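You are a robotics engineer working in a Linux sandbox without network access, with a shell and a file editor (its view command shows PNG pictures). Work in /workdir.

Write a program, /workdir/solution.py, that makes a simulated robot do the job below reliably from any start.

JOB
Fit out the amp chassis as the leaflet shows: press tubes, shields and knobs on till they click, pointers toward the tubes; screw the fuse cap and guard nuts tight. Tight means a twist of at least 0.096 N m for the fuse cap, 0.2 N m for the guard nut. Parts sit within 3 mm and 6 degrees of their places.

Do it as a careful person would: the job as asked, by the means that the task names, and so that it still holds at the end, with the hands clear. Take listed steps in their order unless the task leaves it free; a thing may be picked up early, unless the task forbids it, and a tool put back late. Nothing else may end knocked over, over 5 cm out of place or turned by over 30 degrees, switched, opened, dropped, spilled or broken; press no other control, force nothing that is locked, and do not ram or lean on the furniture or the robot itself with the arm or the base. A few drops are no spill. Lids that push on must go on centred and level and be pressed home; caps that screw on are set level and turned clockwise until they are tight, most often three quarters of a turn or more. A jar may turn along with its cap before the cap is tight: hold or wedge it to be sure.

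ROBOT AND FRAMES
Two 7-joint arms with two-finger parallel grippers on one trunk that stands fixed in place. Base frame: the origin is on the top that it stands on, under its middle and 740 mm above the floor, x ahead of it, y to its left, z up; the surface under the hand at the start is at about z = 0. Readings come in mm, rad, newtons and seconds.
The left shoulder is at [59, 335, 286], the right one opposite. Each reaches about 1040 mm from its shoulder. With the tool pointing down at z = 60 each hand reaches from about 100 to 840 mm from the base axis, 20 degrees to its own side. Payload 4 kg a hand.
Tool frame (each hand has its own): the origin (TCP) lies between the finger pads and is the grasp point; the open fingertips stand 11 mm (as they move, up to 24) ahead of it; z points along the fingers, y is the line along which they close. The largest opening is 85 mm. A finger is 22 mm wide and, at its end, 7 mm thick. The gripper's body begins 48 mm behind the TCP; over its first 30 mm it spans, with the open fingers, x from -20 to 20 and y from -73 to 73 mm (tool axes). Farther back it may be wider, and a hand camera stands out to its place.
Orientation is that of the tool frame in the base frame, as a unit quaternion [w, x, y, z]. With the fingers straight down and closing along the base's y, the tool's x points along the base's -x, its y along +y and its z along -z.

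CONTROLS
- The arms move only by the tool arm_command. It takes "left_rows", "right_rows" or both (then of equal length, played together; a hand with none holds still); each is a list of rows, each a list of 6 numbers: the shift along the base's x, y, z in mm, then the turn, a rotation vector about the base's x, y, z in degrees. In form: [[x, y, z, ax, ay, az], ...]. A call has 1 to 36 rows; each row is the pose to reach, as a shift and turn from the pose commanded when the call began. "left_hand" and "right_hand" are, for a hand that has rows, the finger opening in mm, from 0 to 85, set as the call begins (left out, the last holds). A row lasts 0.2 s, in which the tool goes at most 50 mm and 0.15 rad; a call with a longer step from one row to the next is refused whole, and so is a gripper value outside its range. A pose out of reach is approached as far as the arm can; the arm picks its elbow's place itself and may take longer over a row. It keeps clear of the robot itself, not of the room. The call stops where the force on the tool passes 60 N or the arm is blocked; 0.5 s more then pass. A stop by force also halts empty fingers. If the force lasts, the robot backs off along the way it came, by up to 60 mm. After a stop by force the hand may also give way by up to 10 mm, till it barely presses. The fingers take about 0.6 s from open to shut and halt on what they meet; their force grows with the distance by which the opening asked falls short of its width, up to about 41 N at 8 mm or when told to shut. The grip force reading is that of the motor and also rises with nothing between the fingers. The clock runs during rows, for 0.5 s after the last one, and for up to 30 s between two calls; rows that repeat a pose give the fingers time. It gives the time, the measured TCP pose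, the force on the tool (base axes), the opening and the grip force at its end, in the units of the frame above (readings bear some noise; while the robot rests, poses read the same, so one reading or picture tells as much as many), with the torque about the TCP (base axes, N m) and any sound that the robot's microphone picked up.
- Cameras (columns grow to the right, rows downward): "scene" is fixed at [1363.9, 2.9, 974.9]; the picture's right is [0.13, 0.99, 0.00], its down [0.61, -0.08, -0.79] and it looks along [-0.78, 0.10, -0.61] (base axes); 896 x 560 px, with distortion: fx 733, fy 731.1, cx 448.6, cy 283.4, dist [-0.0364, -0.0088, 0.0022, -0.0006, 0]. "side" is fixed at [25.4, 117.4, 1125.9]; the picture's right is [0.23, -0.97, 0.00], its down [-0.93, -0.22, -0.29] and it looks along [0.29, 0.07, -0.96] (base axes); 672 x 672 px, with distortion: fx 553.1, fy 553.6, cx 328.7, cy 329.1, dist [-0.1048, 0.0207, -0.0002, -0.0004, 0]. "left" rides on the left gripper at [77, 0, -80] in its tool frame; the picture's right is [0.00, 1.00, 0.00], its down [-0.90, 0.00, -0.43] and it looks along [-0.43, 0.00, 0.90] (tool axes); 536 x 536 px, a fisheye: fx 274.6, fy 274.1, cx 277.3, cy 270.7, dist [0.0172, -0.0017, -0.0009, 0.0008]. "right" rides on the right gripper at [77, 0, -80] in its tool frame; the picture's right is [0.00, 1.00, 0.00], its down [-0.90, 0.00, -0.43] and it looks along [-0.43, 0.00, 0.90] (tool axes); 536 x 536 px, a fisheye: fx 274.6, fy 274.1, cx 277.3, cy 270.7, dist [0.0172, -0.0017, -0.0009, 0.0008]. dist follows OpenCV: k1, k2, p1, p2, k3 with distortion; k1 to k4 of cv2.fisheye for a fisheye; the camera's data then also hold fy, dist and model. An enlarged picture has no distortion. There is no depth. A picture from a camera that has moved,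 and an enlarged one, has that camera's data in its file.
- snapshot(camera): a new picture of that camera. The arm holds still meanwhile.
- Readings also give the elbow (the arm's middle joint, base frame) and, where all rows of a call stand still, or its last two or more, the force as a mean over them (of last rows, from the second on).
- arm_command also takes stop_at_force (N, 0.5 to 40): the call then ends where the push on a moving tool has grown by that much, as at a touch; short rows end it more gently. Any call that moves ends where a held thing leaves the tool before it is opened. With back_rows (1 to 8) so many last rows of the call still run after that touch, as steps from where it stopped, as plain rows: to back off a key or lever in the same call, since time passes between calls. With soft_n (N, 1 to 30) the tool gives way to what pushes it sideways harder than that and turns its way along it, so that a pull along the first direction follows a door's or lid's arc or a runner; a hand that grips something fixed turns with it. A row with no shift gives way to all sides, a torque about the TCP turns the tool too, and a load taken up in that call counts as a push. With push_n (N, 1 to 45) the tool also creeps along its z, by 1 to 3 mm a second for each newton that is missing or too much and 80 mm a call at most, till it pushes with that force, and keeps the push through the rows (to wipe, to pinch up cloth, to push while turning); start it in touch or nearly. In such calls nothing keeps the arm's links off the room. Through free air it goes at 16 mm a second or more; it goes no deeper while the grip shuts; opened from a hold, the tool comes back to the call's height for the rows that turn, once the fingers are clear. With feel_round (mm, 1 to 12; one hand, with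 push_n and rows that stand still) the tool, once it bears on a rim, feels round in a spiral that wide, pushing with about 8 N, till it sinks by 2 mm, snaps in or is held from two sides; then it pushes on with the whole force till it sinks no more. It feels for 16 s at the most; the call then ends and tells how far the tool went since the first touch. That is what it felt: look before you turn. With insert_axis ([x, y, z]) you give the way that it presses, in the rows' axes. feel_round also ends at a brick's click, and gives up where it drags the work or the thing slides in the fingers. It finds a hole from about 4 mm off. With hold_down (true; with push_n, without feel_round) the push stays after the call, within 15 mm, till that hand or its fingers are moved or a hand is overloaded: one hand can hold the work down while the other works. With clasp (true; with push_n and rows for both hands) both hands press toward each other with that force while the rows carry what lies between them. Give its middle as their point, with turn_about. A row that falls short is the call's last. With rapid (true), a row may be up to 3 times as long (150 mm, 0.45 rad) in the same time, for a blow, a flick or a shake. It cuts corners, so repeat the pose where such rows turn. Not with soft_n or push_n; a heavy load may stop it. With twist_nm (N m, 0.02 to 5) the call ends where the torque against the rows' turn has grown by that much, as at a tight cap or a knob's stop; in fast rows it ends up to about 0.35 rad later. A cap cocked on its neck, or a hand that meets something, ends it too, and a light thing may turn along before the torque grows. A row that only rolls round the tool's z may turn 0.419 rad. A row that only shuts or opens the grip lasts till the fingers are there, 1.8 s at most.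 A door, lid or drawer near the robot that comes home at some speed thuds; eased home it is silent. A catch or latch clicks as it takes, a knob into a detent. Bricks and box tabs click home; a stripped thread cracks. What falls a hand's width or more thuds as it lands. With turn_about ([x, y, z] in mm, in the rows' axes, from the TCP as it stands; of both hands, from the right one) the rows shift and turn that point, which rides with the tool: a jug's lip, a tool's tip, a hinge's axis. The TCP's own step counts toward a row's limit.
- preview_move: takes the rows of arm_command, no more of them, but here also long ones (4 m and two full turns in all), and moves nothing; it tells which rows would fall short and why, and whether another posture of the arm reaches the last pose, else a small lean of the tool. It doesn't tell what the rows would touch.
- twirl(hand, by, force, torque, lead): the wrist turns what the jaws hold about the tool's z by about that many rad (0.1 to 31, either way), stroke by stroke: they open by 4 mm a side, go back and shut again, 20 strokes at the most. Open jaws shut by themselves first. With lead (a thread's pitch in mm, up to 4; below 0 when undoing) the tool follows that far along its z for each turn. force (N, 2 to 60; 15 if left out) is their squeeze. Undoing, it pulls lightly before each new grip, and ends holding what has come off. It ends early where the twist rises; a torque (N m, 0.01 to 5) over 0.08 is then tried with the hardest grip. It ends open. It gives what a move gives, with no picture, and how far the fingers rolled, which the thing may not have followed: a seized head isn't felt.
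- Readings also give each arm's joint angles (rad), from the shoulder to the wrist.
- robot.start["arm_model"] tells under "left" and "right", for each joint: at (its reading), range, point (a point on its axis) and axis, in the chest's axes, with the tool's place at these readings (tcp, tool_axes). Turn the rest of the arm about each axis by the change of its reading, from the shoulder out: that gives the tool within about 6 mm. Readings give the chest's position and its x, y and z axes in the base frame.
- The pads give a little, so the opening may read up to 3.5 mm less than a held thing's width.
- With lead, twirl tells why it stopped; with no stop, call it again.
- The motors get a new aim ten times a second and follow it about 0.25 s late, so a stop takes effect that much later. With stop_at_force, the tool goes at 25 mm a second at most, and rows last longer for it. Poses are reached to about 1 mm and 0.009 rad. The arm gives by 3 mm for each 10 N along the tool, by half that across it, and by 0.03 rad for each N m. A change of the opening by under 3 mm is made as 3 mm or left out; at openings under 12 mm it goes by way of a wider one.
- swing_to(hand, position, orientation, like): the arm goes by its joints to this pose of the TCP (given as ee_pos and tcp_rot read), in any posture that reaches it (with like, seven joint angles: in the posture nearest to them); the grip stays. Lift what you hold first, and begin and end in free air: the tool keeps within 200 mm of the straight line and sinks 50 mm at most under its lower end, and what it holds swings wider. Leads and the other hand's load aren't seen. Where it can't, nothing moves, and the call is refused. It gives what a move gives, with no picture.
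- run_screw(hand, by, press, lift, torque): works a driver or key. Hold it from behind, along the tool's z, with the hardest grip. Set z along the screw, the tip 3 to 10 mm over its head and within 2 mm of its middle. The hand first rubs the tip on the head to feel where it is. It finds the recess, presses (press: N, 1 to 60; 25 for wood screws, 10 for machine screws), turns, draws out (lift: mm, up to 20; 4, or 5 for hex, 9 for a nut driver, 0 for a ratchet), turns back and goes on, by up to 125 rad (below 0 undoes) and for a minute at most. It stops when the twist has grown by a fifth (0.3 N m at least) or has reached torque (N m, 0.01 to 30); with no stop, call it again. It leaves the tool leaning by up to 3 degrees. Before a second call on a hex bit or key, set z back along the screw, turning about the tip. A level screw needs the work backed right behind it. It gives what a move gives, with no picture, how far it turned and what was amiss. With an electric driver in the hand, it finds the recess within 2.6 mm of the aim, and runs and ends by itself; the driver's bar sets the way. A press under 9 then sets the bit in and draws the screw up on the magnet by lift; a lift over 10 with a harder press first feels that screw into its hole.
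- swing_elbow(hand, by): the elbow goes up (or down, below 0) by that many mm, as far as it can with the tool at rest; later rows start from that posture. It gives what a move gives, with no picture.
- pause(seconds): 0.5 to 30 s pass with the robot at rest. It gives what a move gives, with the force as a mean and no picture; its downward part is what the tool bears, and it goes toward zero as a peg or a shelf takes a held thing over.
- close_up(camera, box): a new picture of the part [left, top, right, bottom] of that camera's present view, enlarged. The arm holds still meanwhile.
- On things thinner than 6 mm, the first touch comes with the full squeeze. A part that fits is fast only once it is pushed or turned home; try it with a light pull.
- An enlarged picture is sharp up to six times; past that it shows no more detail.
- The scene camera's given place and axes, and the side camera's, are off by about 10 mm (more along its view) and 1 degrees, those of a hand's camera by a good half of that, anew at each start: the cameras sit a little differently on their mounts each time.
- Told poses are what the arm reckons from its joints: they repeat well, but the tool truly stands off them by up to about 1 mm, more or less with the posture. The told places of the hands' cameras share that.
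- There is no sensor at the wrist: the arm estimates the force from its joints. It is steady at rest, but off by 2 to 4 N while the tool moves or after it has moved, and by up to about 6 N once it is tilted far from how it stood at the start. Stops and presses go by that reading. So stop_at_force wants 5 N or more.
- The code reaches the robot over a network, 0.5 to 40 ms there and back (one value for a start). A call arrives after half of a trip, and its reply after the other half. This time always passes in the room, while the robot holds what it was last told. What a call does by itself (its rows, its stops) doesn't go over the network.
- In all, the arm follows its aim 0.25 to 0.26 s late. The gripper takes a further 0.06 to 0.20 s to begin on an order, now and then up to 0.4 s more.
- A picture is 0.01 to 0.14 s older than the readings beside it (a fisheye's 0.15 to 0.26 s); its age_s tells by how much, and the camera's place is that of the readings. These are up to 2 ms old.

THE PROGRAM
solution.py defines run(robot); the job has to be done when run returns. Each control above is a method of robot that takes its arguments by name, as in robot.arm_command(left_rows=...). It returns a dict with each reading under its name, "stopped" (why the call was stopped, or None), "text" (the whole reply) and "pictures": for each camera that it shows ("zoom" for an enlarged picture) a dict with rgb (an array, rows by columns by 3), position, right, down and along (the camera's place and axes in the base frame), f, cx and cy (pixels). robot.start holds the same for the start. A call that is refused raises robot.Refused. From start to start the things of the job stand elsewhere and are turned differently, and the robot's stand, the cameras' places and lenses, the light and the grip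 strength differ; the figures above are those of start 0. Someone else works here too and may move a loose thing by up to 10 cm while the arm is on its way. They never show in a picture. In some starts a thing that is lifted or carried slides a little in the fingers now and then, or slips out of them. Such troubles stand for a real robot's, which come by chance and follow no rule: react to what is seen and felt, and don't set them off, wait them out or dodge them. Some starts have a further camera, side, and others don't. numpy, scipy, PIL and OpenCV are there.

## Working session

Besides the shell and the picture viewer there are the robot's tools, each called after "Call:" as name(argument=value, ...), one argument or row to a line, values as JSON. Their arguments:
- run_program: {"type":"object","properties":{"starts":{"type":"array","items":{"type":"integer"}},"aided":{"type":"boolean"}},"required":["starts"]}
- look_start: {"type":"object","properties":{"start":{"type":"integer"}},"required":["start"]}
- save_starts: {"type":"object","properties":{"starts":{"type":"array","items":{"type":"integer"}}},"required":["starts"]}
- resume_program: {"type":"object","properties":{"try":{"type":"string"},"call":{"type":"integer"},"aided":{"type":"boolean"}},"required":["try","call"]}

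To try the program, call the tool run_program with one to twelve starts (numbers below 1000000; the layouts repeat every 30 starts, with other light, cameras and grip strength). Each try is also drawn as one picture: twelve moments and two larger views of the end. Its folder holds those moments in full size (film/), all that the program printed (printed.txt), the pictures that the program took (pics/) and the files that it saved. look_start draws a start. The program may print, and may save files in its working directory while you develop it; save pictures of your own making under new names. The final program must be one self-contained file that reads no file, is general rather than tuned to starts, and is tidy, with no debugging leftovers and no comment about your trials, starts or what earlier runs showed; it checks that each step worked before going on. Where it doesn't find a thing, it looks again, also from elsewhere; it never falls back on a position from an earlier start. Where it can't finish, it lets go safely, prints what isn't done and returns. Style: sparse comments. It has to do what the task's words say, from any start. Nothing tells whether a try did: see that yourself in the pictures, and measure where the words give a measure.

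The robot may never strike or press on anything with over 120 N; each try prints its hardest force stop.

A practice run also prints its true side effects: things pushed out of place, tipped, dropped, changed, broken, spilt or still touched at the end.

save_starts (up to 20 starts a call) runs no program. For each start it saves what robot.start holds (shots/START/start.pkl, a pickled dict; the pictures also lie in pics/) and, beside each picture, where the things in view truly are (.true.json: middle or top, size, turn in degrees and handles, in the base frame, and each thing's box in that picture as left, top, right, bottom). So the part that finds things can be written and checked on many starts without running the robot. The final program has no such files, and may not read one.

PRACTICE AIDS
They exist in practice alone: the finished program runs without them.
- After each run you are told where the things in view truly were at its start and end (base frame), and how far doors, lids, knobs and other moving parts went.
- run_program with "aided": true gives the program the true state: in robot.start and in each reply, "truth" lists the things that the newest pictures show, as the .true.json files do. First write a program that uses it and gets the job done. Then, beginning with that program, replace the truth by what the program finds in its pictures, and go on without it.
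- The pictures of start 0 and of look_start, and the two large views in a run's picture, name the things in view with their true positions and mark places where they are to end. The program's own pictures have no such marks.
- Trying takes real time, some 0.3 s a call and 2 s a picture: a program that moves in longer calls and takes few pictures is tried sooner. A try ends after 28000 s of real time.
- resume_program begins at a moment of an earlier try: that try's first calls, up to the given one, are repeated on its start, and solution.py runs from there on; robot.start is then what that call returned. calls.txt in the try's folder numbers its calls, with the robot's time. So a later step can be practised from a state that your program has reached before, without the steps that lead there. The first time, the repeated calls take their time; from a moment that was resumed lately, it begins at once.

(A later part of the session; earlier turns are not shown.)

Call:
run_program(
  starts=[78,87,400,402,403,404,406,409],
  aided=true,
)

```text
start 78: the program ran to its end; ended at 3184 s after 1200 calls; force stops 0; side effects: none; picture: runs/024_start78/film.png
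truly, at the start (base frame, mm): amp chassis middle [275.0, 70.0, 66.0], turned -90.0 degrees; tube guard middle [315.0, -332.0, 66.0], turned 0.0 degrees; fuse middle [345.0, -205.0, 24.0], turned -90.0 degrees; rectifier tube middle [417.0, 340.0, 17.0], turned -25.0 degrees; power tube middle [346.0, 411.0, 57.0], turned -167.0 degrees; power tube middle [345.0, 473.0, 57.0], turned -114.0 degrees; guard nut middle [378.0, -199.0, 15.0], turned 24.0 degrees; guard nut middle [410.0, -262.0, 15.0], turned -90.0 degrees; preamp tube middle [348.0, 525.0, 10.0], turned -91.0 degrees; preamp tube middle [245.0, 533.0, 10.0], turned 88.0 degrees; preamp tube middle [222.0, 292.0, 10.0], turned -94.0 degrees; tube shield middle [230.0, 444.0, 24.0], turned -6.0 degrees; tube shield middle [164.0, 431.0, 23.0], turned 163.0 degrees; tube shield middle [176.0, 374.0, 24.0], turned -16.0 degrees; fuse cap middle [345.0, -262.0, 20.0], turned -90.0 degrees; pointer knob middle [258.0, -156.0, 13.0], turned -167.0 degrees
truly, at the end (base frame, mm): amp chassis middle [275.0, 70.0, 66.0], turned -90.0 degrees; tube guard middle [315.0, -332.0, 66.0], turned 0.0 degrees; fuse middle [131.0, -50.0, 3.0], turned 166.0 degrees; rectifier tube middle [417.0, 340.0, 17.0], turned -25.0 degrees; power tube middle [346.0, 411.0, 57.0], turned -167.0 degrees; power tube middle [345.0, 473.0, 57.0], turned -114.0 degrees; guard nut middle [511.0, -252.0, 7.0], turned 14.0 degrees; guard nut middle [431.0, -139.0, 7.0], turned 31.0 degrees; preamp tube middle [348.0, 525.0, 10.0], turned -91.0 degrees; preamp tube middle [245.0, 533.0, 10.0], turned 88.0 degrees; preamp tube middle [222.0, 292.0, 10.0], turned -94.0 degrees; tube shield middle [230.0, 444.0, 24.0], turned -6.0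 degrees; tube shield middle [164.0, 431.0, 23.0], turned 163.0 degrees; tube shield middle [176.0, 374.0, 24.0], turned -16.0 degrees; fuse cap middle [345.0, -262.0, 20.0], turned -90.0 degrees; pointer knob middle [520.0, -304.0, 11.0], turned 45.0 degrees
All done 3184.4

start 87: the program ran to its end; ended at 3392 s after 1250 calls; force stops 1, the hardest at 60 N; side effects: none; picture: runs/024_start87/film.png
truly, at the start (base frame, mm): amp chassis middle [332.0, -93.0, 66.0], turned 88.0 degrees; tube guard middle [375.0, -495.0, 66.0], turned 1.0 degrees; fuse middle [403.0, -368.0, 24.0], turned -89.0 degrees; rectifier tube middle [472.0, 231.0, 20.0], turned 94.0 degrees; power tube middle [437.0, 381.0, 26.0], turned -129.0 degrees; power tube middle [482.0, 294.0, 16.0], turned -15.0 degrees; guard nut middle [468.0, -367.0, 15.0], turned -89.0 degrees; guard nut middle [395.0, -441.0, 15.0], turned -98.0 degrees; preamp tube middle [396.0, 383.0, 10.0], turned 88.0 degrees; preamp tube middle [433.0, 144.0, 10.0], turned -51.0 degrees; preamp tube middle [347.0, 135.0, 10.0], turned -64.0 degrees; tube shield middle [159.0, 307.0, 16.0], turned 39.0 degrees; tube shield middle [192.0, 250.0, 20.0], turned -124.0 degrees; tube shield middle [272.0, 182.0, 24.0], turned 169.0 degrees; fuse cap middle [545.0, -424.0, 12.0], turned -95.0 degrees; pointer knob middle [172.0, -327.0, 11.0], turned -138.0 degrees
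truly, at the end (base frame, mm): 
All done 3392.1

start 400: the program ran to its end; ended at 1577 s after 575 calls; force stops 0; side effects: none; picture: runs/024_start400/film.png
truly, at the start (base frame, mm): amp chassis middle [325.0, -80.0, 66.0], turned -90.0 degrees; tube guard middle [308.0, -498.0, 66.0], turned 0.0 degrees; fuse middle [395.0, -355.0, 24.0], turned -90.0 degrees; rectifier tube middle [392.0, 265.0, 62.0], turned -90.0 degrees; power tube middle [504.0, 260.0, 16.0], turned 177.0 degrees; power tube middle [402.0, 147.0, 51.0], turned 170.0 degrees; guard nut middle [454.0, -318.0, 10.0], turned -158.0 degrees; guard nut middle [421.0, -415.0, 15.0], turned -91.0 degrees; preamp tube middle [451.0, 160.0, 10.0], turned -179.0 degrees; preamp tube middle [325.0, 265.0, 47.0], turned -90.0 degrees; preamp tube middle [407.0, 384.0, 10.0], turned 89.0 degrees; tube shield middle [128.0, 330.0, 16.0], turned -7.0 degrees; tube shield middle [274.0, 268.0, 24.0], turned -178.0 degrees; tube shield middle [258.0, 180.0, 24.0], turned 36.0 degrees; fuse cap middle [500.0, -415.0, 20.0], turned 89.0 degrees; pointer knob middle [202.0, -435.0, 11.0], turned -63.0 degrees
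truly, at the end (base frame, mm): amp chassis middle [325.0, -80.0, 66.0], turned -90.0 degrees; tube guard middle [308.0, -498.0, 66.0], turned 0.0 degrees; fuse middle [132.0, 124.0, 3.0], turned -112.0 degrees; rectifier tube middle [392.0, 265.0, 62.0], turned -90.0 degrees; power tube middle [504.0, 260.0, 16.0], turned 177.0 degrees; power tube middle [402.0, 147.0, 51.0], turned 170.0 degrees; guard nut middle [450.0, -380.0, 15.0], turned 106.0 degrees; guard nut middle [320.0, -346.0, 15.0], turned -102.0 degrees; preamp tube middle [451.0, 160.0, 10.0], turned -179.0 degrees; preamp tube middle [325.0, 265.0, 47.0], turned -90.0 degrees; preamp tube middle [407.0, 384.0, 10.0], turned 89.0 degrees; tube shield middle [128.0, 330.0, 16.0], turned -7.0 degrees; tube shield middle [274.0, 268.0, 24.0], turned -178.0 degrees; tube shield middle [258.0, 180.0, 24.0], turned 36.0 degrees; fuse cap middle [500.0, -415.0, 20.0], turned 89.0 degrees; pointer knob middle [202.0, -435.0, 11.0], turned -63.0 degrees
All done 1577.2

start 402: the program ran to its end; ended at 3142 s after 1215 calls; force stops 0; side effects: none; picture: runs/024_start402/film.png
truly, at the start (base frame, mm): amp chassis middle [335.0, 118.0, 66.0], turned -90.0 degrees; tube guard middle [365.0, -282.0, 66.0], turned 0.0 degrees; fuse middle [395.0, -155.0, 24.0], turned -90.0 degrees; rectifier tube middle [463.0, 530.0, 18.0], turned 7.0 degrees; power tube middle [474.0, 405.0, 16.0], turned 4.0 degrees; power tube middle [392.0, 400.0, 57.0], turned -90.0 degrees; guard nut middle [500.0, -128.0, 15.0], turned -177.0 degrees; guard nut middle [420.0, -210.0, 15.0], turned -19.0 degrees; preamp tube middle [272.0, 575.0, 10.0], turned 90.0 degrees; preamp tube middle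 [325.0, 465.0, 47.0], turned -90.0 degrees; preamp tube middle [287.0, 379.0, 18.0], turned -177.0 degrees; tube shield middle [146.0, 573.0, 16.0], turned -142.0 degrees; tube shield middle [163.0, 474.0, 16.0], turned -77.0 degrees; tube shield middle [240.0, 347.0, 16.0], turned -83.0 degrees; fuse cap middle [346.0, -105.0, 12.0], turned 180.0 degrees; pointer knob middle [198.0, -174.0, 11.0], turned -35.0 degrees
truly, at the end (base frame, mm): amp chassis middle [335.0, 118.0, 66.0], turned -90.0 degrees; tube guard middle [365.0, -282.0, 66.0], turned 0.0 degrees; fuse middle [550.0, -201.0, 3.0], turned 107.0 degrees; rectifier tube middle [463.0, 530.0, 18.0], turned 7.0 degrees; power tube middle [474.0, 405.0, 16.0], turned 4.0 degrees; power tube middle [392.0, 400.0, 57.0], turned -90.0 degrees; guard nut middle [318.0, -2.0, 61.0], turned -146.0 degrees; guard nut middle [420.0, -210.0, 15.0], turned -19.0 degrees; preamp tube middle [272.0, 575.0, 10.0], turned 90.0 degrees; preamp tube middle [325.0, 465.0, 47.0], turned -90.0 degrees; preamp tube middle [287.0, 379.0, 18.0], turned -177.0 degrees; tube shield middle [146.0, 573.0, 16.0], turned -142.0 degrees; tube shield middle [163.0, 474.0, 16.0], turned -77.0 degrees; tube shield middle [240.0, 347.0, 16.0], turned -83.0 degrees; fuse cap middle [347.0, -105.0, 12.0], turned 180.0 degrees; pointer knob middle [198.0, -174.0, 11.0], turned -35.0 degrees
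All done 3142.1

start 403: the program ran to its end; ended at 3166 s after 1266 calls; force stops 0; side effects: none; picture: runs/024_start403/film.png
truly, at the start (base frame, mm): amp chassis middle [279.0, -31.0, 66.0], turned -90.0 degrees; tube guard middle [420.0, -441.0, 63.0], turned -2.0 degrees; fuse middle [345.0, -305.0, 24.0], turned -90.0 degrees; rectifier tube middle [335.0, 316.0, 62.0], turned -89.0 degrees; power tube middle [369.0, 430.0, 16.0], turned 87.0 degrees; power tube middle [336.0, 251.0, 57.0], turned -89.0 degrees; guard nut middle [243.0, -431.0, 15.0], turned -169.0 degrees; guard nut middle [443.0, -305.0, 15.0], turned -42.0 degrees; preamp tube middle [213.0, 420.0, 18.0], turned -7.0 degrees; preamp tube middle [487.0, 310.0, 10.0], turned 159.0 degrees; preamp tube middle [267.0, 193.0, 10.0], turned -83.0 degrees; tube shield middle [170.0, 370.0, 24.0], turned 63.0 degrees; tube shield middle [173.0, 305.0, 24.0], turned 72.0 degrees; tube shield middle [185.0, 244.0, 24.0], turned 31.0 degrees; fuse cap middle [379.0, -381.0, 20.0], turned 167.0 degrees; pointer knob middle [127.0, -269.0, 11.0], turned -112.0 degrees
truly, at the end (base frame, mm): amp chassis middle [279.0, -31.0, 66.0], turned -90.0 degrees; tube guard middle [424.0, -446.0, 63.0], turned 0.0 degrees; fuse middle [216.0, -232.0, 57.0], turned 21.0 degrees; rectifier tube middle [335.0, 316.0, 62.0], turned -89.0 degrees; power tube middle [369.0, 430.0, 16.0], turned 87.0 degrees; power tube middle [336.0, 251.0, 57.0], turned -89.0 degrees; guard nut middle [421.0, -344.0, 15.0], turned 84.0 degrees; guard nut middle [346.0, -380.0, 15.0], turned 168.0 degrees; preamp tube middle [213.0, 420.0, 18.0], turned -7.0 degrees; preamp tube middle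 [487.0, 310.0, 10.0], turned 159.0 degrees; preamp tube middle [267.0, 193.0, 10.0], turned -83.0 degrees; tube shield middle [170.0, 370.0, 24.0], turned 63.0 degrees; tube shield middle [173.0, 305.0, 24.0], turned 72.0 degrees; tube shield middle [185.0, 244.0, 24.0], turned 31.0 degrees; fuse cap middle [387.0, -391.0, 20.0], turned 164.0 degrees; pointer knob middle [176.0, -278.0, 11.0], turned -133.0 degrees
All done 3166.2

start 404: the program ran to its end; ended at 3501 s after 1444 calls; force stops 0; side effects: none; picture: runs/024_start404/film.png
truly, at the start (base frame, mm): amp chassis middle [344.0, -71.0, 66.0], turned -90.0 degrees; tube guard middle [342.0, -477.0, 66.0], turned -3.0 degrees; fuse middle [395.0, -355.0, 24.0], turned -90.0 degrees; rectifier tube middle [392.0, 265.0, 62.0], turned -90.0 degrees; power tube middle [493.0, 375.0, 16.0], turned -101.0 degrees; power tube middle [472.0, 296.0, 16.0], turned 11.0 degrees; guard nut middle [460.0, -355.0, 15.0], turned -90.0 degrees; guard nut middle [521.0, -401.0, 8.0], turned 162.0 degrees; preamp tube middle [325.0, 330.0, 47.0], turned -90.0 degrees; preamp tube middle [325.0, 265.0, 47.0], turned -90.0 degrees; preamp tube middle [494.0, 208.0, 10.0], turned -174.0 degrees; tube shield middle [276.0, 290.0, 24.0], turned 5.0 degrees; tube shield middle [159.0, 216.0, 16.0], turned -162.0 degrees; tube shield middle [255.0, 187.0, 24.0], turned -104.0 degrees; fuse cap middle [432.0, -394.0, 20.0], turned 84.0 degrees; pointer knob middle [264.0, -329.0, 19.0], turned 19.0 degrees
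truly, at the end (base frame, mm): amp chassis middle [344.0, -70.0, 66.0], turned -90.0 degrees; tube guard middle [354.0, -475.0, 66.0], turned -6.0 degrees; fuse middle [342.0, -311.0, 3.0], turned -65.0 degrees; rectifier tube middle [392.0, 265.0, 62.0], turned -90.0 degrees; power tube middle [493.0, 375.0, 16.0], turned -101.0 degrees; power tube middle [472.0, 296.0, 16.0], turned 11.0 degrees; guard nut middle [551.0, -391.0, 7.0], turned 79.0 degrees; guard nut middle [392.0, -300.0, 13.0], turned -12.0 degrees; preamp tube middle [325.0, 330.0, 47.0], turned -90.0 degrees; preamp tube middle [325.0, 265.0, 47.0], turned -90.0 degrees; preamp tube middle [494.0, 208.0, 10.0], turned -174.0 degrees; tube shield middle [276.0, 290.0, 24.0], turned 5.0 degrees; tube shield middle [159.0, 216.0, 16.0], turned -162.0 degrees; tube shield middle [255.0, 187.0, 24.0], turned -104.0 degrees; fuse cap middle [449.0, -398.0, 20.0], turned 80.0 degrees; pointer knob middle [326.0, -272.0, 65.0], turned -120.0 degrees
All done 3500.6

start 406: the program ran to its end; ended at 2099 s after 802 calls; force stops 0; side effects: none; picture: runs/024_start406/film.png
truly, at the start (base frame, mm): amp chassis middle [325.0, 120.0, 66.0], turned -90.0 degrees; tube guard middle [365.0, -282.0, 66.0], turned 0.0 degrees; fuse middle [395.0, -155.0, 24.0], turned -90.0 degrees; rectifier tube middle [392.0, 465.0, 62.0], turned -90.0 degrees; power tube middle [477.0, 549.0, 16.0], turned 1.0 degrees; power tube middle [392.0, 400.0, 57.0], turned -90.0 degrees; guard nut middle [340.0, -116.0, 10.0], turned 117.0 degrees; guard nut middle [449.0, -206.0, 15.0], turned -7.0 degrees; preamp tube middle [345.0, 582.0, 10.0], turned 94.0 degrees; preamp tube middle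 [319.0, 342.0, 10.0], turned -91.0 degrees; preamp tube middle [495.0, 468.0, 10.0], turned -163.0 degrees; tube shield middle [82.0, 565.0, 16.0], turned -167.0 degrees; tube shield middle [151.0, 457.0, 16.0], turned 32.0 degrees; tube shield middle [255.0, 400.0, 39.0], turned -90.0 degrees; fuse cap middle [506.0, -146.0, 20.0], turned -74.0 degrees; pointer knob middle [181.0, -188.0, 11.0], turned 0.0 degrees
truly, at the end (base frame, mm): amp chassis middle [325.0, 120.0, 66.0], turned -90.0 degrees; tube guard middle [365.0, -282.0, 66.0], turned 0.0 degrees; fuse middle [149.0, 21.0, 3.0], turned 17.0 degrees; rectifier tube middle [392.0, 465.0, 62.0], turned -90.0 degrees; power tube middle [477.0, 549.0, 16.0], turned 1.0 degrees; power tube middle [392.0, 400.0, 57.0], turned -90.0 degrees; guard nut middle [570.0, -220.0, 7.0], turned -138.0 degrees; guard nut middle [331.0, -192.0, 15.0], turned -60.0 degrees; preamp tube middle [345.0, 582.0, 10.0], turned 94.0 degrees; preamp tube middle [319.0, 342.0, 10.0], turned -91.0 degrees; preamp tube middle [495.0, 468.0, 10.0], turned -163.0 degrees; tube shield middle [82.0, 565.0, 16.0], turned -167.0 degrees; tube shield middle [151.0, 457.0, 16.0], turned 32.0 degrees; tube shield middle [255.0, 400.0, 39.0], turned -90.0 degrees; fuse cap middle [506.0, -146.0, 20.0], turned -74.0 degrees; pointer knob middle [181.0, -188.0, 11.0], turned 0.0 degrees
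All done 2099.0

start 409: the program ran to its end; ended at 1807 s after 675 calls; force stops 0; side effects: none; picture: runs/024_start409/film.png
truly, at the start (base frame, mm): amp chassis middle [275.0, -30.0, 66.0], turned -90.0 degrees; tube guard middle [315.0, -432.0, 66.0], turned 0.0 degrees; fuse middle [345.0, -305.0, 24.0], turned -90.0 degrees; rectifier tube middle [342.0, 315.0, 62.0], turned -90.0 degrees; power tube middle [478.0, 323.0, 16.0], turned 177.0 degrees; power tube middle [380.0, 196.0, 16.0], turned -85.0 degrees; guard nut middle [450.0, -280.0, 15.0], turned 176.0 degrees; guard nut middle [299.0, -266.0, 9.0], turned -7.0 degrees; preamp tube middle [275.0, 380.0, 47.0], turned -90.0 degrees; preamp tube middle [278.0, 432.0, 10.0], turned 89.0 degrees; preamp tube middle [275.0, 197.0, 10.0], turned -90.0 degrees; tube shield middle [181.0, 368.0, 24.0], turned 72.0 degrees; tube shield middle [221.0, 302.0, 24.0], turned -15.0 degrees; tube shield middle [130.0, 248.0, 16.0], turned -7.0 degrees; fuse cap middle [439.0, -343.0, 20.0], turned 120.0 degrees; pointer knob middle [184.0, -290.0, 19.0], turned -122.0 degrees
truly, at the end (base frame, mm): amp chassis middle [275.0, -30.0, 66.0], turned -90.0 degrees; tube guard middle [315.0, -432.0, 66.0], turned 0.0 degrees; fuse middle [531.0, -351.0, 3.0], turned 91.0 degrees; rectifier tube middle [342.0, 315.0, 62.0], turned -90.0 degrees; power tube middle [478.0, 323.0, 16.0], turned 177.0 degrees; power tube middle [380.0, 196.0, 16.0], turned -85.0 degrees; guard nut middle [512.0, -270.0, 7.0], turned 151.0 degrees; guard nut middle [299.0, -266.0, 9.0], turned -7.0 degrees; preamp tube middle [275.0, 380.0, 47.0], turned -90.0 degrees; preamp tube middle [278.0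, 432.0, 10.0], turned 89.0 degrees; preamp tube middle [275.0, 197.0, 10.0], turned -90.0 degrees; tube shield middle [181.0, 368.0, 24.0], turned 72.0 degrees; tube shield middle [221.0, 302.0, 24.0], turned -15.0 degrees; tube shield middle [130.0, 248.0, 16.0], turned -7.0 degrees; fuse cap middle [439.0, -343.0, 20.0], turned 120.0 degrees; pointer knob middle [184.0, -290.0, 19.0], turned -122.0 degrees
All done 1806.6
```

```bash
cd /workdir; ls runs | tail -20; wc -l dev/p*.py
```

```text
022_start41
022_start55
023_start300
023_start301
023_start302
023_start303
023_start304
023_start305
023_start306
023_start307
023_start48
023_start57
024_start400
024_start402
024_start403
024_start404
024_start406
024_start409
024_start78
024_start87
  189 dev/p1_core.py
    6 dev/p2_cam.py
  172 dev/p3_world.py
  266 dev/p4_arm.py
  292 dev/p5_sight.py
  281 dev/p6_plan.py
  464 dev/p7_job.py
   66 dev/pack.py
   43 dev/packb.py
   82 dev/patch.py
   11 dev/picks.py
 1872 total
```

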